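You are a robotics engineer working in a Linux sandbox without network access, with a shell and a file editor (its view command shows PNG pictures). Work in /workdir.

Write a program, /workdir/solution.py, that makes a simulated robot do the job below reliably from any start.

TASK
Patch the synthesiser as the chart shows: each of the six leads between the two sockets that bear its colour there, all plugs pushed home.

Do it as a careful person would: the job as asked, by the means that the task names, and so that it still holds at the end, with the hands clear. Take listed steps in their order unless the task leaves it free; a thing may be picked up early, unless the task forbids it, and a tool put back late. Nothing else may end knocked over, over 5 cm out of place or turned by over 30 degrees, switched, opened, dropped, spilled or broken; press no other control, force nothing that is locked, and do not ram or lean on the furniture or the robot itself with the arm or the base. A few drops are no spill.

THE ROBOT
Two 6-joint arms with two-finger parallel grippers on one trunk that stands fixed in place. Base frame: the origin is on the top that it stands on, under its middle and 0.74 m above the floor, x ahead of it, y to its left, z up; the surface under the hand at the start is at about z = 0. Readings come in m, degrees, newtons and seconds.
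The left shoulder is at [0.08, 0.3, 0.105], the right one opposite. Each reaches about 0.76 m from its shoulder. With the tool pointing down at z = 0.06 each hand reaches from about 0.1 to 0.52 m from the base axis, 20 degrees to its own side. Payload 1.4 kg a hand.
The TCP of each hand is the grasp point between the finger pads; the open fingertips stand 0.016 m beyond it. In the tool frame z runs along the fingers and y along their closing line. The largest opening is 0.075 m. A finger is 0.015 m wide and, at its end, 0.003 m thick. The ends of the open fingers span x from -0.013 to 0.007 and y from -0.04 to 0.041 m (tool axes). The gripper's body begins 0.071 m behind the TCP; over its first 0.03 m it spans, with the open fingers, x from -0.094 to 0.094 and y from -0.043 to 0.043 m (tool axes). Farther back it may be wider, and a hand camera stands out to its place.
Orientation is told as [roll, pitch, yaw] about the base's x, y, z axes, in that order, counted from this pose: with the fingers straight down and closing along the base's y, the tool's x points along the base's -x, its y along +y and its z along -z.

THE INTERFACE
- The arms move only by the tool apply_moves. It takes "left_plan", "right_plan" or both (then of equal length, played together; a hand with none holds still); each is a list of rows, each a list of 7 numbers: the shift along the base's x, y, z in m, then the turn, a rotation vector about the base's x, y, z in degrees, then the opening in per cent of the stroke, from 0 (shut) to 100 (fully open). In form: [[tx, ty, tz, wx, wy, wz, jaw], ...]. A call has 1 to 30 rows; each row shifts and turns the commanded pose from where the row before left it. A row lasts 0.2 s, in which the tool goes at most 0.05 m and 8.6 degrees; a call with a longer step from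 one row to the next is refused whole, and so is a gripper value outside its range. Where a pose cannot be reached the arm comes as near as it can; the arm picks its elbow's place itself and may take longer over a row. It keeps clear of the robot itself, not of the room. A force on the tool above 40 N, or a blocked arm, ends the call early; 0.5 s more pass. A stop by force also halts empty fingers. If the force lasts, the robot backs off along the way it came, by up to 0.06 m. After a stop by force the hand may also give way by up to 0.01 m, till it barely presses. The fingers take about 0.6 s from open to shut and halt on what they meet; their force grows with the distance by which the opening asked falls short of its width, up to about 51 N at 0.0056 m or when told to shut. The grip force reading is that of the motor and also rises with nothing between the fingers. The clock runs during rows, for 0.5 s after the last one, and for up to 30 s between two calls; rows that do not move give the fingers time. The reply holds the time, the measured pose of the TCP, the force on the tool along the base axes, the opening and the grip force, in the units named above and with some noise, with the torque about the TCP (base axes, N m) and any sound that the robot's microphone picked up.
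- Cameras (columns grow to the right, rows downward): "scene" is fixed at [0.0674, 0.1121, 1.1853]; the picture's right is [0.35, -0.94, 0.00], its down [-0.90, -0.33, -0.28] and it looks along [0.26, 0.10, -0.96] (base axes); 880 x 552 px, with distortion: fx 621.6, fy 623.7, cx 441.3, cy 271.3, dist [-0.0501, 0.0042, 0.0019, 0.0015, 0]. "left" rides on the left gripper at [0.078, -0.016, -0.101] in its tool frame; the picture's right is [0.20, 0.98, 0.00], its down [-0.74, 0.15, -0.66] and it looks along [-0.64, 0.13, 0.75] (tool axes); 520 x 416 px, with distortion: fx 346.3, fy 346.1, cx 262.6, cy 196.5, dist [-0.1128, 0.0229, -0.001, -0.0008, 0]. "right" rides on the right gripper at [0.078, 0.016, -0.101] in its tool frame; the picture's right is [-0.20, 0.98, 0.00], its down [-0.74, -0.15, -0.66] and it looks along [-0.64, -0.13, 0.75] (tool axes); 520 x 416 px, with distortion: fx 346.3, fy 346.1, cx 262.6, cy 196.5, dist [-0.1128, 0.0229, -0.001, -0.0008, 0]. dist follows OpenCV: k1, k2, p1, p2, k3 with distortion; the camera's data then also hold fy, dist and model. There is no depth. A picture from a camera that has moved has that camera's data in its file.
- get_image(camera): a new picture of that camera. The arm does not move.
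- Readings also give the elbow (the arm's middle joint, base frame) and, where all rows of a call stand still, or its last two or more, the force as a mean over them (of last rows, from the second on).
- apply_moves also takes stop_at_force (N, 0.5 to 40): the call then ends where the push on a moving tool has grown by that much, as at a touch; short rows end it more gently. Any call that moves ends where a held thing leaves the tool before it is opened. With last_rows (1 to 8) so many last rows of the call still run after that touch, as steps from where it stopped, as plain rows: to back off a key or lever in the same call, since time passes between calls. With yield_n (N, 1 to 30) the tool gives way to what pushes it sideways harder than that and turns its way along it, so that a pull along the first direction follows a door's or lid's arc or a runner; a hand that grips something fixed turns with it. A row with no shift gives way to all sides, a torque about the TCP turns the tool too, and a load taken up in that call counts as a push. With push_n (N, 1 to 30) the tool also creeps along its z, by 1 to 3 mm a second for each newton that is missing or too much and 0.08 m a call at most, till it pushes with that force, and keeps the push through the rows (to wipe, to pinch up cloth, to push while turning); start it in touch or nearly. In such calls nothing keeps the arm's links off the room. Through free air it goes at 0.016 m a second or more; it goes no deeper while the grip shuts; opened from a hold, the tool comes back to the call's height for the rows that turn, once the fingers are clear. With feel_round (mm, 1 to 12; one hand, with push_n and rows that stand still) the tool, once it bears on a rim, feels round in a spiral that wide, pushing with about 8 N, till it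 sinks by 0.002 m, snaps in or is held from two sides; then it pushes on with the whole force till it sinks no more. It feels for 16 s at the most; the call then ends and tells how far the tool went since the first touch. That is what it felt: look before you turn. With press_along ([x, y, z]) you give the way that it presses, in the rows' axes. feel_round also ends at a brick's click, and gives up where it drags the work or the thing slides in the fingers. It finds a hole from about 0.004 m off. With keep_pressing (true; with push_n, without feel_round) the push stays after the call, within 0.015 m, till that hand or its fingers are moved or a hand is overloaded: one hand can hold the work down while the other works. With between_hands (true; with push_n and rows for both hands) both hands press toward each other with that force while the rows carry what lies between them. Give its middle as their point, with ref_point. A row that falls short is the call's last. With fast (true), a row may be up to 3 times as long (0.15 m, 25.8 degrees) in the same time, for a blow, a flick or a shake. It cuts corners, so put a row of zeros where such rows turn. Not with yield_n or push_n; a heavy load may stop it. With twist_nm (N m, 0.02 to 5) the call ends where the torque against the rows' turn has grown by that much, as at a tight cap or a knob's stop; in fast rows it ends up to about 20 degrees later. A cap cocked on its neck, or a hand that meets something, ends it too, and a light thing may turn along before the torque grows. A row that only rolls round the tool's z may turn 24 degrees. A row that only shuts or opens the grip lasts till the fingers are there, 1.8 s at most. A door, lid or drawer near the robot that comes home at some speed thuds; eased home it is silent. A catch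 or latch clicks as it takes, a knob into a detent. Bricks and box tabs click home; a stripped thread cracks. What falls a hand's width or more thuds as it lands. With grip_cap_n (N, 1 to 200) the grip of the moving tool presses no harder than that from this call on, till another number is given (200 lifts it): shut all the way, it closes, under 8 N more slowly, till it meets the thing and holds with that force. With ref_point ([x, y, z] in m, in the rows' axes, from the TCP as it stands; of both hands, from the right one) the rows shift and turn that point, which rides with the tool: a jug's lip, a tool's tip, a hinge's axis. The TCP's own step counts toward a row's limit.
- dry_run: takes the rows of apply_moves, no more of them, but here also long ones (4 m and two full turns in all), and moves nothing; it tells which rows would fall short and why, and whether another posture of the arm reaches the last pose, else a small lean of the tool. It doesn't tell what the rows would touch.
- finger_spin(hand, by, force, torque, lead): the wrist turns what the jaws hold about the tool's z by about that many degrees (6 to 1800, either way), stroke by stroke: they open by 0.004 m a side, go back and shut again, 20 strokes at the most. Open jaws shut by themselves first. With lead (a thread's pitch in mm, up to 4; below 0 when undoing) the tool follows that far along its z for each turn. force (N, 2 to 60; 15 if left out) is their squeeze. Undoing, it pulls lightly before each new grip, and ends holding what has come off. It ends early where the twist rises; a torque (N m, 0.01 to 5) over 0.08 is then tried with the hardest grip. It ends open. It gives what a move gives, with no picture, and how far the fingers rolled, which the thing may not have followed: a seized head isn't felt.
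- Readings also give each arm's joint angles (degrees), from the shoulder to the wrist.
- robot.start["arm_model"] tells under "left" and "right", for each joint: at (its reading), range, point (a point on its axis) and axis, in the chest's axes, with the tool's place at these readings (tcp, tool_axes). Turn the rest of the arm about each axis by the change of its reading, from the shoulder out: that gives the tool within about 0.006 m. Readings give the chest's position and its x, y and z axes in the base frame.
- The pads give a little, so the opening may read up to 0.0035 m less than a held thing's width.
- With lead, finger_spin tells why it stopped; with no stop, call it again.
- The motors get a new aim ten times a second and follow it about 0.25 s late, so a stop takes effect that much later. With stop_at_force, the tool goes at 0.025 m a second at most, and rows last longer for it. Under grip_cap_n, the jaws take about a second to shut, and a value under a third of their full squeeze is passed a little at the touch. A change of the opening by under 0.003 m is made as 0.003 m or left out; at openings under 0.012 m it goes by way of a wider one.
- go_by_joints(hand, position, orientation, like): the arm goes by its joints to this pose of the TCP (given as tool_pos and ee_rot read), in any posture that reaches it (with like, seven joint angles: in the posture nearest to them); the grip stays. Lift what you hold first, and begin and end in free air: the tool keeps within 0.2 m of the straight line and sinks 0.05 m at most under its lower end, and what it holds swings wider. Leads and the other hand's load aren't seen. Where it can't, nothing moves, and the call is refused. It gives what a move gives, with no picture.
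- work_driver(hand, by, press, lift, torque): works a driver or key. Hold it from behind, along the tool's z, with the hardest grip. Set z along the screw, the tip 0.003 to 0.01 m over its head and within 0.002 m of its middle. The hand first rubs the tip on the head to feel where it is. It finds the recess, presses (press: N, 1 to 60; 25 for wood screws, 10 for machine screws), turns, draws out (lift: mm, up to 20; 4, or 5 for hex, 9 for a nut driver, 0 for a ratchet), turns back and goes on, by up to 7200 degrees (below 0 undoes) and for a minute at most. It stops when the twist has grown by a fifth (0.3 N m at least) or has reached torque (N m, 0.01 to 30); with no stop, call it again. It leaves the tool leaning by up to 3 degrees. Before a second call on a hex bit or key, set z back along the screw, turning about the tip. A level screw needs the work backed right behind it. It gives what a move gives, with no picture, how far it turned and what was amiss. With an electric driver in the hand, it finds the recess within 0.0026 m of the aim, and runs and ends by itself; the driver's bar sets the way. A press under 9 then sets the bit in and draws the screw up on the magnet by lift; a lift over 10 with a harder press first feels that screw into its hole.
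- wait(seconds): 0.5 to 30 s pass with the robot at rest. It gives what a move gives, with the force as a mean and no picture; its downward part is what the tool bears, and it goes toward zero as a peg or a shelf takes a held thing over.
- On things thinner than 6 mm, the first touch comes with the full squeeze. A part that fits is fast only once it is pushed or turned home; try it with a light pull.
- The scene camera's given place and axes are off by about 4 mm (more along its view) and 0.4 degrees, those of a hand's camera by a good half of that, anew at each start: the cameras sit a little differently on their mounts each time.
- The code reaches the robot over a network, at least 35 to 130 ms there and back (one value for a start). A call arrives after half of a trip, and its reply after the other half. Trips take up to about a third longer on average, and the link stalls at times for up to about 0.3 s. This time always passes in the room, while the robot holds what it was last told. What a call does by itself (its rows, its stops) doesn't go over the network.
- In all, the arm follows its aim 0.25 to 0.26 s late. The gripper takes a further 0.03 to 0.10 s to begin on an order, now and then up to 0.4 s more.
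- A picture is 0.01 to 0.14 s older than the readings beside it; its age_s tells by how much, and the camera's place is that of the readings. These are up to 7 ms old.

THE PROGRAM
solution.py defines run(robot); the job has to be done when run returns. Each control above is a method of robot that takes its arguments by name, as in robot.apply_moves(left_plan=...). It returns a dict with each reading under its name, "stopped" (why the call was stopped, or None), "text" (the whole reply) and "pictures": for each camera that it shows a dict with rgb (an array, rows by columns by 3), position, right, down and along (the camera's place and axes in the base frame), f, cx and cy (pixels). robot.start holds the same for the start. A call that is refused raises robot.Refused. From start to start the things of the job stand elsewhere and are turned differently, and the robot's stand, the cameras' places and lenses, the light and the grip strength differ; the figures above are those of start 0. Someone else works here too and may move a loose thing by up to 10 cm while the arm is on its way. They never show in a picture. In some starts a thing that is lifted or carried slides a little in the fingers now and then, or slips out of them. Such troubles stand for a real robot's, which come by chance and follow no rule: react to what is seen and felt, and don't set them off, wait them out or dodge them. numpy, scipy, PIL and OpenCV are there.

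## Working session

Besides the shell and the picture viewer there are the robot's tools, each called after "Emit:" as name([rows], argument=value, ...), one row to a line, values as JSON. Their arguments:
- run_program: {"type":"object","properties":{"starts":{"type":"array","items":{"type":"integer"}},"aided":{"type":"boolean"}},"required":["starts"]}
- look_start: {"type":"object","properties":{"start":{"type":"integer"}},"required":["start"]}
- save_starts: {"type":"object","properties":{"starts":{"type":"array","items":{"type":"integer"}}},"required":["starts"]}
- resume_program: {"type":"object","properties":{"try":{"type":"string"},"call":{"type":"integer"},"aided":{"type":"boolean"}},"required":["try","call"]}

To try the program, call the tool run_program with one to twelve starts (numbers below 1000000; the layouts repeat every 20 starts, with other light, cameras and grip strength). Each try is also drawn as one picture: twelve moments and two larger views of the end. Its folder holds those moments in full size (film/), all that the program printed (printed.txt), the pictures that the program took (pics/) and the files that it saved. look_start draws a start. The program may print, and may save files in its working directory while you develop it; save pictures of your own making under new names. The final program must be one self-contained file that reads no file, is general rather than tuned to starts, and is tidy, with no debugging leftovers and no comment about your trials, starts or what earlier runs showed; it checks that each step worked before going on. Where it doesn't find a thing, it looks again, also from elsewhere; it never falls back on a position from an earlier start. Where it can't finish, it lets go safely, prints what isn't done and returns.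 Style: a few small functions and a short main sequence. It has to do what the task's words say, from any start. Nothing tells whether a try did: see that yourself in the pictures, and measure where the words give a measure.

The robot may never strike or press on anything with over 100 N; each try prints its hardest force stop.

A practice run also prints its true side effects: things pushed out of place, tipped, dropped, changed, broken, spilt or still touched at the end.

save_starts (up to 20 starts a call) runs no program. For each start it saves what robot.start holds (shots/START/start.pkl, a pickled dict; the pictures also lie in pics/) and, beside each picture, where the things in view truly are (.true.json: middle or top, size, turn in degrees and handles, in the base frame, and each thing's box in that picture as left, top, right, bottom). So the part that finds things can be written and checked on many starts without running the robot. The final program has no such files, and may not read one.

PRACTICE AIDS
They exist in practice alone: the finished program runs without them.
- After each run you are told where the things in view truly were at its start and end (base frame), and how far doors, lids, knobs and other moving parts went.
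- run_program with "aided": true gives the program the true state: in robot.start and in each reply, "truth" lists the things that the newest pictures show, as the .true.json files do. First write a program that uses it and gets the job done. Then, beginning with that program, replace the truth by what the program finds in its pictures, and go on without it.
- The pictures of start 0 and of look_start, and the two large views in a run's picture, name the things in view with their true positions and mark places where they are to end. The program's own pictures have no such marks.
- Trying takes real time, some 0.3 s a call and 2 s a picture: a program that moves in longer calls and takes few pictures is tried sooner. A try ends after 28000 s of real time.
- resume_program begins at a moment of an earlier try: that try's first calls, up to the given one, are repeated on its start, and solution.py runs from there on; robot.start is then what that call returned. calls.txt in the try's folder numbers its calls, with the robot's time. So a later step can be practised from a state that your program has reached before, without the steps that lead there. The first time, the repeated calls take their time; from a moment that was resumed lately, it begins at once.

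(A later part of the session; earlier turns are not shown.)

Emit:
run_program(starts=[3,5,7,2,9,10,12,17], aided=true)

```text
start 3: the program ran to its end; ended at 1674 s after 794 calls; force stops 0; side effects: none; picture: runs/050_start3/film.png
truly, at the start (base frame, m): red lead middle [0.469, -0.249, 0.003]; red plug middle [0.36, -0.244, 0.006], turned 97.0 degrees; red plug middle [0.364, -0.279, 0.006], turned 97.0 degrees; yellow lead middle [0.31, 0.45, 0.012]; yellow plug middle [0.203, 0.467, 0.015], turned 90.0 degrees; yellow plug middle [0.203, 0.433, 0.015], turned 90.0 degrees; blue lead middle [0.499, -0.32, 0.003]; blue plug middle [0.391, -0.316, 0.006], turned 97.0 degrees; blue plug middle [0.395, -0.351, 0.006], turned 97.0 degrees; green lead middle [0.31, 0.38, 0.012]; green plug middle [0.203, 0.397, 0.015], turned 90.0 degrees; purple lead middle [0.511, -0.45, 0.003]; purple plug middle [0.419, -0.392, 0.006], turned 67.0 degrees; purple plug middle [0.406, -0.425, 0.006], turned 67.0 degrees; orange lead middle [0.31, -0.08, 0.012]; orange plug middle [0.203, -0.063, 0.015], turned 90.0 degrees
truly, at the end (base frame, m): red lead middle [0.418, 0.234, 0.093]; red plug middle [0.354, 0.208, 0.072], turned -14.0 degrees; red plug middle [0.354, 0.254, 0.072], turned 165.0 degrees; yellow lead middle [0.378, 0.174, 0.096]; yellow plug middle [0.318, 0.254, 0.072], turned 76.0 degrees; yellow plug middle [0.355, 0.116, 0.072], turned -125.0 degrees; blue lead middle [0.387, 0.153, 0.097]; blue plug middle [0.318, 0.208, 0.072], turned 64.0 degrees; blue plug middle [0.354, 0.071, 0.072], turned 135.0 degrees; green lead middle [0.367, 0.12, 0.098]; green plug middle [0.282, 0.162, 0.072], turned 56.0 degrees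; green plug middle [0.318, 0.07, 0.072], turned -120.0 degrees; purple lead middle [0.383, 0.074, 0.108]; purple plug middle [0.318, 0.116, 0.072], turned 69.0 degrees; purple plug middle [0.318, 0.024, 0.072], turned 147.0 degrees; orange lead middle [0.363, 0.058, 0.128]
plugged 12 views 199 calls 794 real 3010

start 5: the program ran to its end; ended at 1731 s after 820 calls; force stops 0; side effects: none; picture: runs/050_start5/film.png
truly, at the start (base frame, m): red lead middle [0.553, -0.196, 0.003]; red plug middle [0.445, -0.187, 0.006], turned 94.0 degrees; red plug middle [0.448, -0.222, 0.006], turned 94.0 degrees; yellow lead middle [0.336, 0.5, 0.012]; yellow plug middle [0.229, 0.518, 0.015], turned 90.0 degrees; yellow plug middle [0.229, 0.483, 0.015], turned 90.0 degrees; blue lead middle [0.638, -0.283, 0.003]; blue plug middle [0.535, -0.25, 0.006], turned 81.0 degrees; blue plug middle [0.53, -0.285, 0.006], turned 81.0 degrees; green lead middle [0.336, 0.43, 0.012]; green plug middle [0.229, 0.448, 0.015], turned 90.0 degrees; green plug middle [0.228, 0.413, 0.015], turned 90.0 degrees; purple lead middle [0.47, -0.391, 0.003]; purple plug middle [0.391, -0.317, 0.006], turned 56.0 degrees; purple plug middle [0.372, -0.346, 0.006], turned 56.0 degrees; orange lead middle [0.333, -0.03, 0.012]
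truly, at the end (base frame, m): red lead middle [0.441, 0.285, 0.082]; red plug middle [0.379, 0.304, 0.072], turned 179.0 degrees; red plug middle [0.379, 0.258, 0.072], turned 170.0 degrees; yellow lead middle [0.4, 0.227, 0.098]; yellow plug middle [0.343, 0.304, 0.072], turned 86.0 degrees; yellow plug middle [0.378, 0.166, 0.072], turned 154.0 degrees; blue lead middle [0.413, 0.205, 0.1]; blue plug middle [0.378, 0.12, 0.072], turned 158.0 degrees; blue plug middle [0.343, 0.258, 0.072], turned 166.0 degrees; green lead middle [0.383, 0.16, 0.108]; green plug middle [0.342, 0.121, 0.072], turned 60.0 degrees; green plug middle [0.306, 0.213, 0.072], turned 65.0 degrees; purple lead middle [0.398, 0.103, 0.124]; purple plug middle [0.342, 0.166, 0.072], turned 63.0 degrees; purple plug middle [0.341, 0.074, 0.072], turned 153.0 degrees; orange lead middle [0.38, 0.134, 0.115]
truly, parts that move: patch volume knob turns from 0 (shut) to 270 (open) degrees: 215 at the start, 215 to 215 on the way, 215 at the end; patch tone knob turns from 0 (shut) to 270 (open) degrees: 184 at the start, 184 to 184 on the way, 184 at the end; patch tempo knob turns from 0 (shut) to 270 (open) degrees: 60 at the start, 60 to 60 on the way, 60 at the end; patch decay knob turns from 0 (shut) to 270 (open) degrees: 153 at the start, 153 to 153 on the way, 153 at the end; patch tune knob turns from 0 (shut) to 270 (open) degrees: 91 at the start, 91 to 91 on the way, 91 at the end
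[1264s v147] Lead between sockets (5, 0) and (4, 2): the plug does not lie as it seemed to.
[1319s v153] Lead between sockets (5, 0) and (4, 2): the plug is not where it should be.
plugged 12 views 196 calls 820 real 2906

start 7: the program ran to its end; ended at 2021 s after 1001 calls; force stops 1, the hardest at 40 N; side effects: none; picture: runs/050_start7/film.png
truly, at the start (base frame, m): red lead middle [0.498, -0.306, 0.003]; red plug middle [0.391, -0.286, 0.006], turned 89.0 degrees; red plug middle [0.39, -0.321, 0.006], turned 89.0 degrees; yellow lead middle [0.337, 0.403, 0.012]; yellow plug middle [0.229, 0.418, 0.015], turned 91.0 degrees; yellow plug middle [0.23, 0.383, 0.015], turned 91.0 degrees; blue lead middle [0.629, -0.351, 0.003]; blue plug middle [0.521, -0.363, 0.006], turned 106.0 degrees; blue plug middle [0.531, -0.397, 0.006], turned 106.0 degrees; green lead middle [0.338, 0.333, 0.012]; green plug middle [0.23, 0.348, 0.015], turned 91.0 degrees; green plug middle [0.231, 0.313, 0.015], turned 91.0 degrees; purple lead middle [0.549, -0.429, 0.003]; purple plug middle [0.447, -0.465, 0.006], turned 119.0 degrees; purple plug middle [0.463, -0.495, 0.006], turned 118.0 degrees; orange lead middle [0.346, -0.127, 0.012]
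truly, at the end (base frame, m): red lead middle [0.446, 0.187, 0.078]; red plug middle [0.386, 0.161, 0.072], turned -18.0 degrees; red plug middle [0.385, 0.207, 0.072], turned 158.0 degrees; yellow lead middle [0.425, 0.158, 0.083]; yellow plug middle [0.349, 0.206, 0.072], turned 60.0 degrees; yellow plug middle [0.388, 0.069, 0.072], turned -111.0 degrees; blue lead middle [0.422, 0.102, 0.1]; blue plug middle [0.388, 0.023, 0.072], turned 137.0 degrees; blue plug middle [0.35, 0.16, 0.072], turned 147.0 degrees; green lead middle [0.384, 0.064, 0.111]; green plug middle [0.315, 0.114, 0.072], turned 50.0 degrees; green plug middle [0.352, 0.022, 0.072], turned -117.0 degrees; purple lead middle [0.329, 0.046, 0.081]; purple plug middle [0.353, -0.024, 0.072], turned -124.0 degrees; purple plug middle [0.351, 0.068, 0.075], turned -24.0 degrees; orange lead middle [0.392, -0.034, 0.085]
[1617s v208] Lead between sockets (5, 1) and (3, 1): the left arm stopped short: stopped in row 3 (left hand): the force on the tool passed its limit at 40 N (the readings are from after the stop); the commanded pose is now the measured one.
plugged 12 views 242 calls 1001 real 4036

start 2: the program ran to its end; ended at 1836 s after 935 calls; force stops 0; side effects: none; picture: runs/050_start2/film.png
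truly, at the start (base frame, m): red lead middle [0.479, -0.105, 0.004]; red plug middle [0.369, -0.1, 0.006], turned 94.0 degrees; red plug middle [0.377, -0.128, 0.006], turned 93.0 degrees; yellow lead middle [0.343, 0.596, 0.012]; yellow plug middle [0.235, 0.612, 0.015], turned 91.0 degrees; yellow plug middle [0.236, 0.577, 0.015], turned 91.0 degrees; blue lead middle [0.498, -0.151, 0.004]; blue plug middle [0.395, -0.162, 0.006], turned 111.0 degrees; blue plug middle [0.396, -0.198, 0.006], turned 106.0 degrees; green lead middle [0.344, 0.527, 0.012]; green plug middle [0.237, 0.542, 0.015], turned 91.0 degrees; green plug middle [0.238, 0.507, 0.015], turned 91.0 degrees; purple lead middle [0.525, -0.236, 0.003]; purple plug middle [0.424, -0.274, 0.006], turned 120.0 degrees; purple plug middle [0.441, -0.304, 0.006], turned 120.0 degrees; orange plug middle [0.247, 0.047, 0.015], turned 91.0 degrees
truly, at the end (base frame, m): red lead middle [0.373, 0.398, 0.101]; red plug middle [0.392, 0.356, 0.072], turned 16.0 degrees; red plug middle [0.392, 0.403, 0.072], turned -165.0 degrees; yellow lead middle [0.432, 0.351, 0.104]; yellow plug middle [0.355, 0.401, 0.072], turned 106.0 degrees; yellow plug middle [0.394, 0.264, 0.072], turned -99.0 degrees; blue lead middle [0.41, 0.294, 0.1]; blue plug middle [0.356, 0.356, 0.072], turned 6.0 degrees; blue plug middle [0.395, 0.219, 0.072], turned -11.0 degrees; green lead middle [0.333, 0.302, 0.115]; green plug middle [0.359, 0.218, 0.072], turned 83.0 degrees; green plug middle [0.321, 0.309, 0.072], turned 89.0 degrees; purple lead middle [0.419, 0.231, 0.11]; purple plug middle [0.358, 0.264, 0.072], turned -8.0 degrees; purple plug middle [0.36, 0.172, 0.072], turned 158.0 degrees; orange lead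 middle [0.399, 0.236, 0.114]
[1542s v186] Lead between sockets (3, 1) and (5, 1): the right hand did not get hold of the plug.
plugged 12 views 233 calls 935 real 3224

start 9: the program ran to its end; ended at 1735 s after 828 calls; force stops 0; side effects: none; picture: runs/050_start9/film.png
truly, at the start (base frame, m): red lead middle [0.552, -0.125, 0.003]; red plug middle [0.446, -0.1, 0.006], turned 86.0 degrees; red plug middle [0.444, -0.135, 0.006], turned 88.0 degrees; yellow lead middle [0.295, 0.601, 0.012]; yellow plug middle [0.188, 0.616, 0.015], turned 91.0 degrees; yellow plug middle [0.188, 0.581, 0.015], turned 91.0 degrees; blue lead middle [0.447, -0.152, 0.005]; blue plug middle [0.348, -0.111, 0.006], turned 75.0 degrees; blue plug middle [0.34, -0.145, 0.006], turned 75.0 degrees; green lead middle [0.297, 0.531, 0.012]; green plug middle [0.189, 0.546, 0.015], turned 91.0 degrees; green plug middle [0.19, 0.511, 0.015], turned 91.0 degrees; purple lead middle [0.448, -0.187, 0.003]; purple plug middle [0.344, -0.22, 0.006], turned 117.0 degrees; purple plug middle [0.36, -0.251, 0.006], turned 117.0 degrees; orange lead middle [0.306, 0.071, 0.012]
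truly, at the end (base frame, m): red lead middle [0.405, 0.408, 0.099]; red plug middle [0.344, 0.361, 0.072], turned 43.0 degrees; red plug middle [0.343, 0.407, 0.072], turned -163.0 degrees; yellow lead middle [0.386, 0.339, 0.098]; yellow plug middle [0.307, 0.406, 0.072], turned 105.0 degrees; yellow plug middle [0.346, 0.269, 0.072], turned 43.0 degrees; blue lead middle [0.373, 0.31, 0.096]; blue plug middle [0.347, 0.223, 0.072], turned 172.0 degrees; blue plug middle [0.308, 0.36, 0.072], turned 98.0 degrees; green lead middle [0.355, 0.279, 0.11]; green plug middle [0.311, 0.222, 0.072], turned 78.0 degrees; green plug middle [0.273, 0.313, 0.072], turned 89.0 degrees; purple lead middle [0.367, 0.235, 0.116]; purple plug middle [0.31, 0.268, 0.072], turned -98.0 degrees; purple plug middle [0.312, 0.176, 0.072], turned 153.0 degrees; orange lead middle [0.354, 0.239, 0.12]
[1164s v145] Lead between sockets (4, 2) and (5, 0): the plug does not lie as it seemed to.
plugged 12 views 204 calls 828 real 3058

start 10: the program ran to its end; ended at 2262 s after 1088 calls; force stops 1, the hardest at 40 N; side effects: none; picture: runs/050_start10/film.png
truly, at the start (base frame, m): red lead middle [0.558, -0.152, 0.003]; red plug middle [0.449, -0.148, 0.006], turned 97.0 degrees; red plug middle [0.454, -0.183, 0.006], turned 97.0 degrees; yellow lead middle [0.325, 0.549, 0.012]; yellow plug middle [0.218, 0.563, 0.015], turned 92.0 degrees; yellow plug middle [0.219, 0.528, 0.015], turned 92.0 degrees; blue lead middle [0.487, -0.213, 0.003]; blue plug middle [0.38, -0.188, 0.006], turned 92.0 degrees; blue plug middle [0.381, -0.223, 0.006], turned 92.0 degrees; green lead middle [0.328, 0.479, 0.012]; green plug middle [0.22, 0.493, 0.015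], turned 92.0 degrees; green plug middle [0.221, 0.458, 0.015], turned 92.0 degrees; purple lead middle [0.495, -0.307, 0.003]; purple plug middle [0.387, -0.315, 0.006], turned 104.0 degrees; purple plug middle [0.395, -0.349, 0.006], turned 104.0 degrees; orange lead middle [0.343, 0.019, 0.012]
truly, at the end (base frame, m): red lead middle [0.446, 0.333, 0.093]; red plug middle [0.379, 0.356, 0.072], turned -167.0 degrees; red plug middle [0.381, 0.31, 0.072], turned 171.0 degrees; yellow lead middle [0.401, 0.31, 0.116]; yellow plug middle [0.343, 0.355, 0.072], turned -165.0 degrees; yellow plug middle [0.383, 0.218, 0.072], turned 166.0 degrees; blue lead middle [0.409, 0.26, 0.1]; blue plug middle [0.345, 0.309, 0.072], turned -3.0 degrees; blue plug middle [0.384, 0.172, 0.072], turned 162.0 degrees; green lead middle [0.392, 0.223, 0.105]; green plug middle [0.31, 0.262, 0.072], turned -10.0 degrees; green plug middle [0.349, 0.171, 0.072], turned -120.0 degrees; purple lead middle [0.409, 0.167, 0.113]; purple plug middle [0.35, 0.125, 0.072], turned 162.0 degrees; purple plug middle [0.347, 0.217, 0.072], turned 163.0 degrees; orange lead middle [0.399, 0.175, 0.103]
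[744s v69] Lead between sockets (0, 1) and (3, 0): the left arm stopped short: stopped in row 3 (left hand): the force on the tool passed its limit at 40 N (the readings are from after the stop); the commanded pose is now the measured one.
[1306s v129] Lead between sockets (2, 2) and (4, 1): the left arm stopped short: None.
[2088s v202] Lead between sockets (5, 1) and (3, 1): no loose plug of this lead was found.
plugged 12 views 223 calls 1088 real 4049

start 12: the program ran to its end; ended at 1849 s after 884 calls; force stops 1, the hardest at 40 N; side effects: none; picture: runs/050_start12/film.png
truly, at the start (base frame, m): red lead middle [0.5, -0.248, 0.003]; red plug middle [0.392, -0.239, 0.006], turned 94.0 degrees; red plug middle [0.394, -0.274, 0.006], turned 94.0 degrees; yellow lead middle [0.309, 0.446, 0.012]; blue lead middle [0.54, -0.328, 0.003]; blue plug middle [0.431, -0.306, 0.006], turned 88.0 degrees; blue plug middle [0.435, -0.345, 0.007], turned 87.0 degrees; green lead middle [0.309, 0.376, 0.012]; purple lead middle [0.431, -0.343, 0.003]; purple plug middle [0.322, -0.348, 0.006], turned 101.0 degrees; purple plug middle [0.33, -0.383, 0.006], turned 101.0 degrees; orange lead middle [0.309, -0.084, 0.012]; orange plug middle [0.202, -0.067, 0.015], turned 90.0 degrees; patch tempo knob middle [0.398, 0.251, 0.068], turned to 60.0 degrees (shut 0.0, open 270.0); patch tune knob middle [0.398, 0.205, 0.068], turned to 91.0 degrees (shut 0.0, open 270.0); patch rate knob middle [0.398, 0.159, 0.068], turned to 122.0 degrees (shut 0.0, open 270.0)
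truly, at the end (base frame, m): red lead middle [0.405, 0.21, 0.077]; red plug middle [0.353, 0.25, 0.072], turned 165.0 degrees; red plug middle [0.353, 0.204, 0.072], turned 72.0 degrees; yellow lead middle [0.389, 0.181, 0.093]; yellow plug middle [0.317, 0.25, 0.072], turned 77.0 degrees; yellow plug middle [0.353, 0.112, 0.072], turned 148.0 degrees; blue lead middle [0.386, 0.149, 0.1]; blue plug middle [0.317, 0.204, 0.072], turned 64.0 degrees; blue plug middle [0.353, 0.067, 0.072], turned 134.0 degrees; green lead middle [0.358, 0.115, 0.108]; green plug middle [0.281, 0.158, 0.072], turned 53.0 degrees; green plug middle [0.317, 0.066, 0.072], turned -113.0 degrees; purple lead middle [0.303, 0.067, 0.079]; purple plug middle [0.317, 0.112, 0.073], turned -20.0 degrees; purple plug middle [0.317, 0.02, 0.072], turned -37.0 degrees; orange lead middle [0.351, 0.035, 0.146]
truly, parts that move: patch tempo knob turns from 0 (shut) to 270 (open) degrees: 60 at the start, 60 to 60 on the way, 60 at the end; patch tune knob turns from 0 (shut) to 270 (open) degrees: 91 at the start, 91 to 91 on the way, 91 at the end; patch rate knob turns from 0 (shut) to 270 (open) degrees: 122 at the start, 122 to 122 on the way, 122 at the end; patch decay knob turns from 0 (shut) to 270 (open) degrees: 153 at the start, 153 to 153 on the way, 153 at the end; patch tone knob turns from 0 (shut) to 270 (open) degrees: 184 at the start, 184 to 184 on the way, 184 at the end; patch volume knob turns from 0 (shut) to 270 (open) degrees: 215 at the start, 215 to 215 on the way, 215 at the end
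[307s v35] Lead between sockets (0, 0) and (1, 0): the right hand did not get hold of the plug.
[1677s v191] Lead between sockets (5, 1) and (3, 1): the left arm stopped short: stopped in row 3 (left hand): the force on the tool passed its limit at 40 N (the readings are from after the stop); the commanded pose is now the measured one.
plugged 12 views 208 calls 884 real 3259

start 17: the program ran to its end; ended at 1683 s after 804 calls; force stops 0; side effects: none; picture: runs/050_start17/film.png
truly, at the start (base frame, m): red lead middle [0.58, -0.238, 0.003]; red plug middle [0.48, -0.195, 0.006], turned 78.0 degrees; red plug middle [0.472, -0.232, 0.006], turned 75.0 degrees; yellow lead middle [0.334, 0.499, 0.012]; yellow plug middle [0.227, 0.514, 0.015], turned 91.0 degrees; yellow plug middle [0.227, 0.479, 0.015], turned 91.0 degrees; blue lead middle [0.61, -0.266, 0.005]; blue plug middle [0.5, -0.267, 0.006], turned 99.0 degrees; blue plug middle [0.51, -0.3, 0.006], turned 97.0 degrees; green lead middle [0.336, 0.429, 0.012]; green plug middle [0.228, 0.444, 0.015], turned 91.0 degrees; green plug middle [0.229, 0.409, 0.015], turned 91.0 degrees; purple lead middle [0.621, -0.323, 0.004]; purple plug middle [0.523, -0.365, 0.006], turned 123.0 degrees; purple plug middle [0.538, -0.397, 0.006], turned 124.0 degrees; orange lead middle [0.346, -0.031, 0.012]
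truly, at the end (base frame, m): red lead middle [0.445, 0.288, 0.083]; red plug middle [0.383, 0.304, 0.072], turned -180.0 degrees; red plug middle [0.383, 0.258, 0.072], turned 173.0 degrees; yellow lead middle [0.415, 0.238, 0.1]; yellow plug middle [0.347, 0.303, 0.072], turned 90.0 degrees; yellow plug middle [0.386, 0.167, 0.072], turned -113.0 degrees; blue lead middle [0.418, 0.205, 0.107]; blue plug middle [0.387, 0.121, 0.072], turned 159.0 degrees; blue plug middle [0.348, 0.257, 0.072], turned 166.0 degrees; green lead middle [0.39, 0.157, 0.115]; green plug middle [0.351, 0.119, 0.072], turned 61.0 degrees; green plug middle [0.313, 0.211, 0.072], turned 67.0 degrees; purple lead middle [0.406, 0.115, 0.124]; purple plug middle [0.35, 0.165, 0.072], turned -26.0 degrees; purple plug middle [0.352, 0.074, 0.072], turned -68.0 degrees; orange lead middle [0.384, 0.14, 0.118]
[1422s v170] Lead between sockets (3, 1) and (5, 1): the left hand cannot reach [ 0.45  -0.199  0.038].
plugged 12 views 197 calls 804 real 2900
```

```bash
cd /workdir && mkdir -p old5 && cp p?_*.py dev.py old5/; python3 sum.py 050_start7 | cut -c1-420; python3 sum.py 050_start10 | cut -c1-420;  python3 sum.py 050_start12 | cut -c1-420
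```

```text
## 050_start7
c35 red: v18[390 -322 5] h180 d4 Ra114 M252...-7.4 push4 s-0.2 => (00) 213/355
c80 red: v27[389 397 17] h114 d-1 La90 M165...-1.4|(-1.9,0.6)...-5.2 push4 s-0.5 => (10) 343/572
c144 yellow: v42[230 419 17] h-179 d-6 La90 M241...-4.7 push3 s-0.6 => (01) 470/805
c200 yellow: v53[362 457 10] h86 d-2 lw146 La-75 M161 lw143.....-3.1|(-3.2,3.2)..4.2|(5.7,-2.8)...-0.8|(-0.9,-0.2)....-5.1 push11 s0.1 => (30) 645/1218
c297 blue: v88[521 -364 4] h-167 d-6 Ra114 M404.....-4.3 push5 s-0.3 => (40) 824/1483
c371 blue: v99[337 -212 16] h-122 d6 Ra114 M128.....-7.9 push4 s0.0 => (11) 918/1675
c419 green: v110[231 349 16] h177 d4 La90 M261.....-7.2 push1 s-0.5 => (22) 1046/1905
c478 green: v123[332 325 18] h116 d21 La80 M136.....-5.1 push5 s0.0 => (41) 1165/2124
c539 orange: v136[243 -111 17] h-178 d-1 La100 M218....-2.0|(-3.0,1.9)...4.2|(3.5,-1.4)....-0.1|(-2.9,1.3)...0.1|(2.0,-1.7)....0.2|(2.5,1.8)....0.1|(-2.0,-1.3)....0.5|(-1.9,2.3)....-4.7 push11 s0.1 => (50) 1387/2527
c681 orange: v181[356 -224 17] h-129 d2 Ra114 M129 lw154....-0.1|(-1.0,0.1)....-6.9 push4 s-0.3 => (42) 1504/2763
c739 purple: v196[446 -465 5] h-150 d2 Ra114 M463.....-0.0|(-1.0,1.1)...-5.6 
    !! c791 v208 the left arm stopped short: stopped in row 3 (left hand): the force on the tool passed its limit at 40 N (the readings are from after the stop); the commanded pose is now the measured one.
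    <pop> LAY left a16 at [222 12 32]c796 purple: v211[209 2 17] h14 d6 La80 M214 rw03 v215lH(9,1,-2)t2m.86bbbbb-3.3 push18 s-0.7 => (51) 1784/3316
c871 purple: v224[285 -210 17] h-106 d-10 La-65 M121.....-8.0 push30! pull6....-6.4 push19 s-0.1 => (31) 2010/4019
 INSPECT redo set() n12
## 050_start10
c40 red: v19[453 -146 5] h-175 d0 Ra114 M211.....-6.3 push3 s0.1 => (00) 250/366
c100 red: v32[332 547 20] h121 d5 La90 M220 v36lH(7,-0,-0)t1m.92....-4.7 push2 s0.0 => (10) 363/548
c154 yellow: v44[220 568 18] h-179 d-4 La90 M350 rw064 rw026 v50lH(9,1,15)t1m.91 v51lH(-10,-27,-13)t1m.97 v52lH(4,15,7)t4m.86...-8.3 push30! pull2..-7.9 push30! pull1....-9.0 push30! pull2...-12.1 push30! pull2....-10.9 <stopped in row 3 (left hand): the force on the too> 
    !! c401 v69 the left arm stopped short: stopped in row 3 (left hand): the force on the tool passed its limit at 40 N (the readings are from after the stop); the commanded pose is now the measured one.
    LAY left a16 at [376 452 32]c407 yellow: v72[392 490 19] h-40 d5 lw147 La80 M364....-4.6 push2 s-0.2 => (01) 875/1637
c462 yellow: v84[290 561 21] h122 d-1 La90 M200....-5.4 push2 s0.0 => (30) 985/1849
c516 blue: v96[382 -223 4] h-178 d2 Ra114 M188.....-6.1 push4 s-0.1 => (40) 1110/2048
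c578 blue: v110[361 -36 18] h-112 d4 La80 M144....-7.0 push3 s-0.1 => (11) 1235/2256
c644 green: v124[217 495 18] h-179 d2 La100 M331 rw026 v128lH(2,1,9)t1m.95 v129lH(-8,-22,-10)t1m.87 <None ['left hand out of reach, approached as far a> 
    !! c675 v129 the left arm stopped short: None.
    LAY right a122 at [210 256 15]c681 green: v132[214 275 23] h-98 d14 La80l-12 M237 v134rH(7,0,-0)t8m.91...-4.5 push3 s0.0 => (22) 1485/2633
c739 green: v143[344 500 24] h88 d14 La-65 M164 rw102 rw026.....-6.5 push3 s-0.2 => (41) 1632/2908
c808 orange: v158[239 31 17] h-176 d0 La90 M182.....-5.3 push5 s0.0 => (50) 1773/3138
c871 orange: v171[378 -86 19] h-122 d3 La90l12 M127.....-5.5 push3 s-0.4 => (42) 1901/3347
c929 purple: v184[385 -315 10] h-166 d-1 Ra114 M299 v186lH(3,-1,-9)t7m.94.....-4.1 push2 s0.2 => (51) 2008/3537
c976 purple: 
    !! c1001 v202 no loose plug of this lead was found.
    <pop> pull2 UNPLUG.....-5.2 push1 s-0.1 => (51) 2135/3744
c1028 purple: v210[304 -127 18] h-109 d13 La60 M149....-5.7 push1 s0.0 => (31) 2239/4019
 INSPECT redo set() n12
## 050_start12
c35 red: v18[391 -238 4] h-175 d6 Ra114 M242...-6.5 push1 s-0.5 => (00) 214/348
c80 red: v28[374 482 11] h95 d1 La80 M193 rw104 
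    !! c125 v35 the right hand did not get hold of the plug.
    LAY left a80 at [319 425 15]c131 red: v38[339 434 15] h147 d13 La80 M193 rw068 rw024 v44lH(7,-0,-1)t3m.94.....-7.6 push3 s-0.2 => (10) 454/709
c200 yellow: v53[203 465 13] h-180 d-6 La90 M283 rw024 v57lH(8,-0,1)t1m.94...-0.8|(-0.8,0.9)...-8.7 push1 s-0.7 => (01) 581/977
c263 yellow: v68[336 482 12] h104 d-1 La90 M190 rw1.....-0.5|(-1.2,-0.0)..-4.6 push3 s0.1 => (30) 721/1193
c337 blue: v86[437 -343 5] h176 d-3 rw024 Ra114 M275...-3.8 push4 s-0.4 => (40) 840/1403
c393 blue: v97[297 -168 22] h-116 d7 Ra114 M121....-8.7 push1 s-1.1 => (11) 933/1581
c437 green: v107[204 393 12] h180 d1 La80 M298.....-7.3 push1 s-0.8 => (22) 1060/1834
c499 green: v121[275 363 16] h125 d15 La80 M136...-3.0 push4 s-0.3 => (41) 1168/2038
c554 orange: v132[204 -102 21] h179 d-4 La100 M221 rw024 v136lH(8,-0,-4)t3m.84.....-5.4 push5 s0.1 => (50) 1286/2271
c614 orange: v145[313 -171 22] h-115 d1 Ra114 M121 lw144.....-5.7 push1 s-0.2 => (42) 1378/2423
c660 purple: v159[418 -204 13] h-77 d7 v160rL(-3,-1,-7)t1m.72 rw104 Ra114 M214 v167lH(1,-1,-9)t2m.97.....-2.6 push4 s-0.1 => (51) 1538/2696
c740 purple: v176[288 -228 19] h-97 d13 lw152 La-45 M122 lw152.....-0.5|(-2.0,0.7)....-7.6 
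    !! c811 v191 the left arm stopped short: stopped in row 3 (left hand): the force on the tool passed its limit at 40 N (the readings are from after the stop); the commanded pose is now the measured one.
    <pop> LAY left a16 at [314 -154 32]c816 purple: v194[335 -142 25] h170 d30 La90 M122bbbbb-4.6 push4 s-0.5 => (31) 1827/3242
 INSPECT redo set() n12
```

```bash
cd /workdir && g(){ awk -v a=$2 -v b=$3 '{c=substr($2,2)+0} c>=a&&c<=b' runs/$1/ev.txt | grep -v "loose_plugs\|fit_loose" | cut -d' ' -f2- | cut -c1-${4:-330}; }; g 050_start7 783 793; echo; g 050_start7 900 1001; echo;  g 050_start12 803 812
```

```text
c783 v207 held_plug T0/z92 purple [ 1.6  0.7 -0.2] tip(5, 1)[-0.3  1.3  5.8] sw15
c785 v208 held_plug T0/z90 purple [ 1.6  0.7 -0.1] tip(5, 1)[0.2 0.4 3.7] sw15
c786 v208 rock 14 4.7: -5.6/4 False
c791 v208   ! stopped in row 3 (left hand): the force on the tool passed its limit at 40 N (the readings are from after the stop); the commanded pose is now the measured one ['heard: snap', 'stopped in row 3 (left hand): the force on the tool passed its limit at 40 N (the readings are from after the stop); the commanded pose is 
c791 v208 PRINT Lead between sockets (5, 1) and (3, 1): the left arm stopped short: stopped in row 3 (left hand): the force on the tool passed its limit at 40 N (the readings are from after the stop); the commanded pose is now the measured one.
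c793 v208   ! None ['heard: pop']

c905 v229 refit lH d[ 4.7 -0.2 -0. ] t2 m0.94 [350.  -2. 220.] h-109 d39 err[-1. -6. -1.] T51/74 q[-33 -23  31  18 -18 -54]
c907 v230 refit lH d[-0.6  0.8  0.3] t1 m0.92 [349.  -2. 219.] h-111 d39 err[-1. -6. -2.] T51/74 q[-25  11  -8  57 -45 -32]
c910 v230 grip left w0.011
c915 v231 held_plug T1/z112 purple [2.6 1.  0.9] tip(3, 1)[-3.5  1.5 24.9] sw15
c917 v232 held_plug T1/z96 purple [2.8 0.7 1. ] tip(3, 1)[-3.9  1.8  9.4] sw15
c919 v233 held_plug T2/z95 purple [2.6 0.8 0.9] tip(3, 1)[-1.8  0.2  8. ] sw15
c921 v234 held_plug T2/z91 purple [2.7 0.8 1. ] tip(3, 1)[-1.2 -0.2  4. ] sw15
c923 v235 held_plug T1/z88 purple [2.6 0.8 0.9] tip(3, 1)[-1.7  0.2  1.1] sw15
c924 v235 rock 14 1.5: -8.0/4 False
c954 v235 rock 19 -8.0: -10.4/13 -10.8/14 -12.1/15 -12.2/15 -12.6/20 -12.8/20 -12.9/19 -12.8/18 -12.7/18 -14.1/15 -14.9/18 -15.1/17 -15.3/16 -15.3/14 -15.3/13 -14.9/14 -14.7/18 -15.0/18 -15.1/19 -15.2/21 -15.2/18 -15.1/21 -14.9/18 -14.5/18 -14.1/18 -15.1/15 -15.4/16 -15.7/17 -16.0/14 -16.3/16 False
c960 v235 rock -10 -16.3: -13.6/-2 -12.9/-9 -12.3/-8 -12.1/-10 -10.9/-2 8.5/0 True
c963 v236 held_plug T2/z98 purple [2.  1.  0.5] tip(3, 1)[-3.   2.5  9.8] sw15
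c965 v237 held_plug T2/z97 purple [2.  1.2 0.5] tip(3, 1)[-0.9  0.8  9.7] sw15
c967 v238 held_plug T3/z93 purple [2.  1.1 0.5] tip(3, 1)[ 0.1 -0.9  5.2] sw15
c969 v239 held_plug T2/z89 purple [1.9 1.1 0.4] tip(3, 1)[-0.9 -0.1  1.3] sw15
c970 v239 rock 14 1.8: -6.4/6 False
c989 v239   ! None ['heard: snap']
c989 v239 rock 19 -6.4: -10.2/9 -11.0/16 -12.1/13 -13.5/14 -15.1/18 -15.2/19 -15.1/19 -15.0/19 -14.7/18 -15.3/17 -15.5/16 -15.9/14 -16.3/14 -16.4/14 -16.4/14 -16.4/13 -16.1/18 -16.2/17 -15.9/19 True
c993 v239 rock 19 -15.9: -15.4/8 -15.8/18 -15.7/16 -16.0/14 False
c996 v239 plug_in ===== purple (3, 1)
c998 v240 gap_under (0, 1) 0
c998 v240 gap_under (4, 0) 0
c998 v240 gap_under (0, 0) inf
c998 v240 gap_under (3, 1) 2
c998 v240 gap_under (1, 1) 1
c998 v240 gap_under (5, 1) -1
c998 v240 gap_under (4, 2) 2
c998 v240 gap_under (3, 0) inf
c998 v240 gap_under (5, 0) 2
c998 v240 gap_under (2, 2) 1
c998 v240 gap_under (1, 0) 0
c998 v240 gap_under (4, 1) 0
c1000 v241 gap_under (3, 0) 0
c1000 v241 gap_under (0, 0) 1
c1000 v241 inspect redo set() n12

c811 v191   ! stopped in row 3 (left hand): the force on the tool passed its limit at 40 N (the readings are from after the stop); the commanded pose is now the measured one ['heard: snap', 'stopped in row 3 (left hand): the force on the tool passed its limit at 40 N (the readings are from after the stop); the commanded pose is 
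c811 v191 PRINT Lead between sockets (5, 1) and (3, 1): the left arm stopped short: stopped in row 3 (left hand): the force on the tool passed its limit at 40 N (the readings are from after the stop); the commanded pose is now the measured one.
c812 v191   ! None ['heard: pop']
```

```bash
cd /workdir && cat e30.py | head -20; python3 e30.py 050 | cut -c1-260; for s in 3 5 2 9 17; do python3 sum.py 050_start$s | cut -c1-300; done
```

```text
import sys,glob,re,pickle
from off import *
for d in sorted(glob.glob(f'runs/{sys.argv[1]}*')):
    D=pickle.load(open(d+'/log.pkl','rb')); s=mksynth(D); print('##',d)
    H={}
    for i,e in enumerate(D['log']):
        for so,c in e['plugged'].items():
            tr=[t for t in e['truth'] or [] if t['name']==cname(c)+' plug' and distance(t['centre'][:2],s.socket(so)[:2])<0.015]
            if tr:
                z=(round(tr[0]['centre'][2]*1000,1),tr[0].get('tilt'))
                h=H.setdefault((cname(c),so),[])
                if not h or abs(h[-1][1][0]-z[0])>0.25: h.append((i,z))
    for k,h in H.items(): print('  ',k,' '.join(f'v{i}:{z[0]}/{z[1]}' for i,z in h))
## runs/050_start10
   ('red', (0, 0)) v30:72.0/0
   ('red', (1, 0)) v42:72.0/1
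   ('yellow', (0, 1)) v82:72.0/0
   ('yellow', (3, 0)) v94:72.0/1
   ('blue', (4, 0)) v108:72.0/1
   ('blue', (1, 1)) v122:72.0/1
   ('green', (2, 2)) v141:72.0/1
   ('green', (4, 1)) v156:72.0/1
   ('purple', (5, 1)) v193:72.0/0
   ('purple', (3, 1)) v220:72.0/1
## runs/050_start12
   ('red', (0, 0)) v26:72.0/0
   ('red', (1, 0)) v51:72.0/1
   ('yellow', (0, 1)) v66:72.0/1
   ('yellow', (3, 0)) v84:72.0/1
   ('blue', (4, 0)) v95:72.0/1
   ('blue', (1, 1)) v105:72.0/1
   ('green', (2, 2)) v119:72.0/1
   ('green', (4, 1)) v130:72.0/1
   ('orange', (5, 0)) v143:72.0/1
   ('orange', (4, 2)) v154:72.0/1
   ('purple', (5, 1)) v174:72.0/1
   ('purple', (3, 1)) v205:73.0/2
## runs/050_start17
   ('red', (0, 0)) v24:72.0/1
   ('red', (1, 0)) v37:72.0/1
   ('yellow', (0, 1)) v54:72.0/1
   ('yellow', (3, 0)) v69:72.0/1
   ('blue', (4, 0)) v88:72.0/1
   ('blue', (1, 1)) v103:72.0/1
   ('green', (2, 2)) v120:72.0/1
   ('green', (4, 1)) v138:72.0/1
   ('purple', (5, 1)) v184:72.0/1
   ('purple', (3, 1)) v195:72.0/1
## runs/050_start2
   ('red', (0, 0)) v34:72.0/1
   ('red', (1, 0)) v50:72.0/1
   ('yellow', (0, 1)) v64:72.0/1
   ('yellow', (3, 0)) v80:72.0/1
   ('blue', (4, 0)) v90:72.0/1
   ('blue', (1, 1)) v102:72.0/0
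   ('green', (2, 2)) v117:72.0/0
   ('green', (4, 1)) v144:72.0/1
   ('orange', (5, 0)) v194:72.0/0
   ('purple', (5, 1)) v202:72.0/0
   ('purple', (3, 1)) v230:72.0/0
## runs/050_start3
   ('red', (0, 0)) v27:72.0/1
   ('red', (1, 0)) v45:72.0/1
   ('yellow', (0, 1)) v58:72.0/1
   ('yellow', (3, 0)) v74:72.0/1
   ('blue', (4, 0)) v87:72.0/0
   ('blue', (1, 1)) v101:72.0/0
   ('green', (2, 2)) v114:72.0/1
   ('green', (4, 1)) v127:72.0/1
   ('orange', (5, 0)) v143:73.0/0
   ('orange', (4, 2)) v150:72.0/1
   ('purple', (5, 1)) v168:72.0/1
   ('purple', (3, 1)) v197:72.0/1
## runs/050_start5
   ('red', (0, 0)) v25:72.0/1
   ('red', (1, 0)) v42:72.0/1
   ('yellow', (0, 1)) v54:72.0/1
   ('yellow', (3, 0)) v66:72.0/1
   ('blue', (4, 0)) v88:72.0/1
   ('blue', (1, 1)) v102:72.0/1
   ('green', (2, 2)) v115:72.0/1
   ('green', (4, 1)) v126:72.0/1
   ('purple', (5, 1)) v180:72.0/0
   ('purple', (3, 1)) v193:72.0/1
## runs/050_start7
   ('red', (0, 0)) v25:72.0/0
   ('red', (1, 0)) v40:72.0/1
   ('yellow', (0, 1)) v51:72.0/1
   ('yellow', (3, 0)) v77:72.0/1
   ('blue', (4, 0)) v97:72.0/1
   ('blue', (1, 1)) v108:72.0/1
   ('green', (2, 2)) v121:72.0/1
   ('green', (4, 1)) v134:72.0/1
   ('purple', (5, 1)) v222:72.0/1
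   ('purple', (3, 1)) v240:75.0/2
## runs/050_start9
   ('red', (0, 0)) v31:72.0/0
   ('red', (1, 0)) v54:72.0/1
   ('yellow', (0, 1)) v69:72.0/0
   ('yellow', (3, 0)) v82:72.0/0
   ('blue', (4, 0)) v100:72.0/0
   ('blue', (1, 1)) v112:72.0/1
   ('green', (2, 2)) v125:72.0/0
   ('green', (4, 1)) v141:72.0/1
   ('purple', (5, 1)) v188:72.0/1
   ('purple', (3, 1)) v201:72.0/1
## 050_start3
c39 red: v20[365 -277 3] h-173 d5 Ra114 M246...-5.9 push2 s-0.4 => (00) 219/344
c82 red: v36[302 509 10] h111 d10 La80 M198 v40lH(8,-1,-4)t2m.96...-5.3 push3 s-0.6 => (10) 396/588
c153 yellow: v47[202 470 17] h-180 d-1 La90 M287 v51lH(7,-0,-1)t2m.91.....-6.3 push1 s-0.8 => (01) 516/856
c211 yellow: v60[287 510 13] h116 d5 La80 M193.....-1.5|(-1.4,1.6)..-4.4 push3 s-0.2 => (30) 643/1093
c276 blue: v76[396 -349 1] h-172 d2 rw105 Ra114 M274 v80lH(4,-1,-8)t2m.94.....-6.6 push2 s-1.6 => (40) 762/1247
c335 blue: v89[317 -160 20] h-110 d7 Ra114 M122 v91lH(2,-1,-9)t6m.98.....-1.5|(-2.0,0.3)..-4.6 push2 s-0.8 => (11) 867/1445
c389 green: v103[203 396 18] h179 d2 La80 M299 v107lH(11,-1,-1)t2m.93.....-5.8 push1 s-0.9 => (22) 992/1694
c449 green: v117[324 411 20] h79 d13 La-75 M140....-6.3 push2 s-0.7 => (41) 1113/1946
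c507 orange: v129[209 -96 19] h-180 d-3 La90 M210....-6.4 push12 s-0.1 => (50) 1238/2180
c572 orange: v141[320 -173 15] h-108 d6 Ra114 M143.....-5.2 push3 s-0.3 => (42) 1331/2328
c620 purple: v152[409 -425 2] h155 d-6 Ra114 M368 v157lH(5,-1,-10)t1m.97....2.0|(3.9,-2.7)....-8.0 push4 s0.1 => (51) 1488/2618
c692 purple: v170[293 -222 17] h-110 d2 La-45 M126.....-0.3|(-2.2,0.8)..-0.3|(-0.9,0.3)...-0.2|(-2.2,1.0)....-0.5|(7.8,-4.3)...-3.9 push6 s-0.1 => (31) 1657/2994
 INSPECT redo set() n12
## 050_start5
c32 red: v16[448 -187 3] h-173 d0 Ra114 M228.....-6.8 push3 s-0.5 => (00) 210/343
c81 red: v27[367 485 20] h108 d7 La80 M197 rw068 rw034....-1.8|(-1.6,-0.3)..-4.8 push3 s-0.1 => (10) 345/566
c153 yellow: v44[228 517 17] h-179 d-4 La100 M350....-7.0 push3 s-1.0 => (01) 465/776
c211 yellow: v56[349 510 18] h103 d-2 La90 M195....-5.2 push4 s-0.1 => (30) 575/1007
c267 blue: v77[538 -253 1] h173 d-6 Ra114 M308 v81lH(6,-1,-7)t5m.95.....-5.9 push3 s-0.2 => (40) 754/1212
c348 blue: v90[338 -86 22] h-122 d5 La80 M142...-1.8|(-3.0,0.7)..-4.4 push3 s-0.2 => (11) 870/1409
c409 green: v104[227 412 17] h179 d-3 La90 M359.....-6.6 push3 s-0.6 => (22) 987/1644
c469 green: v117[306 414 21] h127 d20 La80 M164...-3.9 push3 s-0.4 => (41) 1094/1854
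c523 orange: v128[231 -48 18] h-178 d1 La90 M179.....-4.8 push4 s-0.1 => (50) 1215/2058
c585 orange: v141[380 -153 21] h-112 d2 v142rL(6,2,11)t17m.59 v143rL(2,-1,6)t5m.55 v144rL(1,-1,2)t2m.50 rw v145rL(-0,-0,-11)t5m.62 v146rL(2,1,8)t5m.54 v147rL(0,-0,1)t1m.55 
    !! c611 v147 the plug does not lie as it seemed to.
   c611 orange: v150[386 -151 17] h-110 d3 La70 M125 v152rH(-0,-4,-15)t7m.93 v153rH(1,1,0)t3m.00 
    !! c631 v153 the plug is not where it should be.
    LAY left a70 at [303 -98 15]c637 orange: v156[315 -77 18] h-133 d3 La90 M125 rw027...-4.2 push4 s-0.1 => (42) 1442/2374
c691 purple: v167[373 -349 3] h147 d3 rw099 Ra114 M289.....-4.7 push4 s-0.3 => (51) 1587/2622
c756 purple: v182[324 -160 19] h-119 d-2 La-55 M141 v184rH(2,2,7)t9m.89 v186lH(8,-0,-1)t1m.94.....-6.9 push2 s-0.8 => (31) 1709/2883
 INSPECT redo set() n12
## 050_start2
c48 red: v23[380 -129 2] h-176 d5 Ra130 M212.....-7.6 push4 s0.2 => (00) 261/374
c108 red: v37[326 654 14] h117 d6 La80 M215 rw036.....-5.6 push3 s-0.1 => (10) 397/597
c178 yellow: v52[239 615 16] h-177 d-7 La90 M393....-5.7 push4 s-0.9 => (01) 535/900
c246 yellow: v66[382 658 13] h89 d-10 La-75 M202 v69rH(4,1,3)t24m.88.....-5.6 push1 s-1.0 => (30) 678/1138
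c317 blue: v82[413 -128 3] h-73 d6 Ra114 M172 v84lH(0,-1,-9)t0m.94....-6.7 push1 s-1.6 => (40) 771/1274
c361 blue: v93[438 43 17] h-109 d10 La90 M146...-4.3 push3 s-0.2 => (11) 886/1484
c418 green: v104[238 509 14] h-179 d3 La100 M404...-4.6 push1 s-1.0 => (22) 1026/1749
c491 green: v120[287 566 20] h120 d16 La70 M201...-2.7|(-3.6,0.9)....3.7|(5.9,-1.2)....-0.7|(-3.2,0.2)..-4.0 push2 s-0.5 => (41) 1184/2054
c588 orange: v146[253 47 17] h-177 d2 La90 M208 rw032.....-3.9 push4 s-0.5 => (50) 1330/2309
c668 orange: v163[387 -20 19] h-107 d-2 La70 M131 rw025.....-1.1|(-0.9,0.4)..-3.6 push3 s-0.5 => (42) 1473/2560
c743 purple: v181[424 -274 4] h-157 d-10 rw104 rw v185rL(-3,-9,-4)t5m.75 rw 
    !! c779 v186 the right hand did not get hold of the plug.
   c779 purple: v189[442 -302 3] h-150 d-11 Ra114 M244 v193lH(3,-1,-10)t7m.95....3.9|(3.1,-0.6)..-4.4 push1 s-1.2 => (51) 1670/2856
c840 purple: v204[352 -60 19] h-107 d1 Ra114 M122 lw144.....4.6|(8.1,0.1)....-0.4|(-0.6,-0.5)...-0.7|(-2.4,0.2)..-0.7|(0.8,-0.6)....-5.0 push3 s-0.2 => (31) 1815/3206
 INSPECT redo set() n12
## 050_start9
c44 red: v21[449 -137 2] h170 d7 Ra114 M199.....-8.0 push3 s0.0 => (00) 242/376
c96 red: v33[294 602 22] h132 d4 lw151 La90 M201 rw025 v38lH(8,-1,-1)t2m.88 lw151...-3.1|(-3.4,-1.0)...3.9|(3.7,1.3)...-0.8|(-3.3,-1.1)..-5.1 push3 s-0.3 => (10) 384/636
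c176 yellow: v56[185 618 22] h178 d0 La90 M406.....-4.0 push3 s0.1 => (01) 521/913
c245 yellow: v71[319 628 21] h98 d-16 lw155 La-75 M196 lw155....-5.8 push3 s-0.2 => (30) 643/1126
c304 blue: v84[420 -161 3] h176 d5 Ra114 M192.....-1.7|(-1.6,1.1)....-8.1 push2 s-0.2 => (40) 767/1299
c373 blue: v102[307 29 21] h-121 d6 La90 M140....-7.1 push3 s-0.2 => (11) 880/1522
c430 green: v114[190 513 20] h-179 d-1 La90 M407.....-5.4 push1 s-2.5 => (22) 998/1764
c487 green: v127[262 549 24] h124 d18 La80 M202 rw029.....-1.6|(-3.5,1.5)..-4.5 push2 s-0.2 => (41) 1118/2015
c551 orange: v143[201 50 18] h-177 d2 La90 M208 
    !! c569 v145 the plug does not lie as it seemed to.
    LAY left a90 at [351 41 15]c576 orange: v148[352 42 17] h24 d4 La80 M158....-5.2 push3 s-0.2 => (50) 1300/2308
c633 orange: v160[308 -50 16] h-86 d43 v160lL(3,3,-2)t25m.76 v161lL(-0,-3,0)t30m.91 La-55 M143...-1.1|(-2.2,2.1)...-7.2 push3 s0.2 => (42) 1453/2567
c702 purple: v177[359 -253 5] h-155 d3 Ra114 M209....-6.0 push1 s-0.6 => (51) 1585/2784
c760 purple: v190[295 -58 19] h-117 d4 La70 M142.....-6.8 push4 s-0.3 => (31) 1714/3039
 INSPECT redo set() n12
## 050_start17
c34 red: v17[478 -194 6] h166 d2 Ra114 M244 v19lH(3,-1,-8)t1m.97...-4.9 push3 s-0.3 => (00) 206/313
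c78 red: v26[373 463 18] h114 d9 La80 M200.....-8.4 push3 s-0.3 => (10) 321/500
c136 yellow: v39[226 515 17] h-179 d-1 La100 M280.....-1.0|(-1.9,-0.3)...-5.5 push1 s-0.8 => (01) 450/725
c203 yellow: v56[328 536 17] h119 d2 lw148 La90 M201....-3.1|(-3.6,1.1)..-4.5 push3 s-0.1 => (30) 570/981
c265 blue: v77[504 -265 1] h-170 d-4 Ra114 M282.....-6.2 push4 s-0.2 => (40) 735/1179
c340 blue: v90[353 -98 26] h-117 d9 La80 M127...-2.0|(-2.4,1.0)...-7.7 push3 s-0.4 => (11) 855/1383
c403 green: v105[230 406 17] h-178 d1 La80 M286 v109lH(8,0,2)t1m.94.....-0.4|(-1.3,-0.2)...-8.0 push1 s-0.8 => (22) 984/1663
c471 green: v122[322 413 22] h122 d26 La80 M164.....-0.2|(-1.2,0.2)....-8.2 push1 s-1.0 => (41) 1105/1903
c539 orange: v140[243 -51 19] h-177 d1 La90 M177.....-5.4 push5 s-0.2 => (50) 1230/2124
c602 orange: v153[374 -75 21] h-117 d14 La70 M128 v157lH(9,-1,-3)t0m.96.....-7.1 push4 s-0.3 => (42) 1341/2317
c661 purple: SPREAD PAIR[439 -200 5] h-54 d6 v168lL(-7,8,5)t8m.70 v170lL(-0,-2,0)t6m.57 
    !! c687 v170 the left hand cannot reach [0.45 -0.199 0.038].
    LAY left a-45 at [352 -20 22]c692 purple: v173[362 -24 19] h92 d8 lw158 La90 M203 lw155.....-3.3 push5 s-0.1 => (51) 1570/2680
c753 purple: v186[354 -114 18] h-113 d9 Ra114 M122.....-4.5 push2 s-0.6 => (31) 1667/2882
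 INSPECT redo set() n12
```

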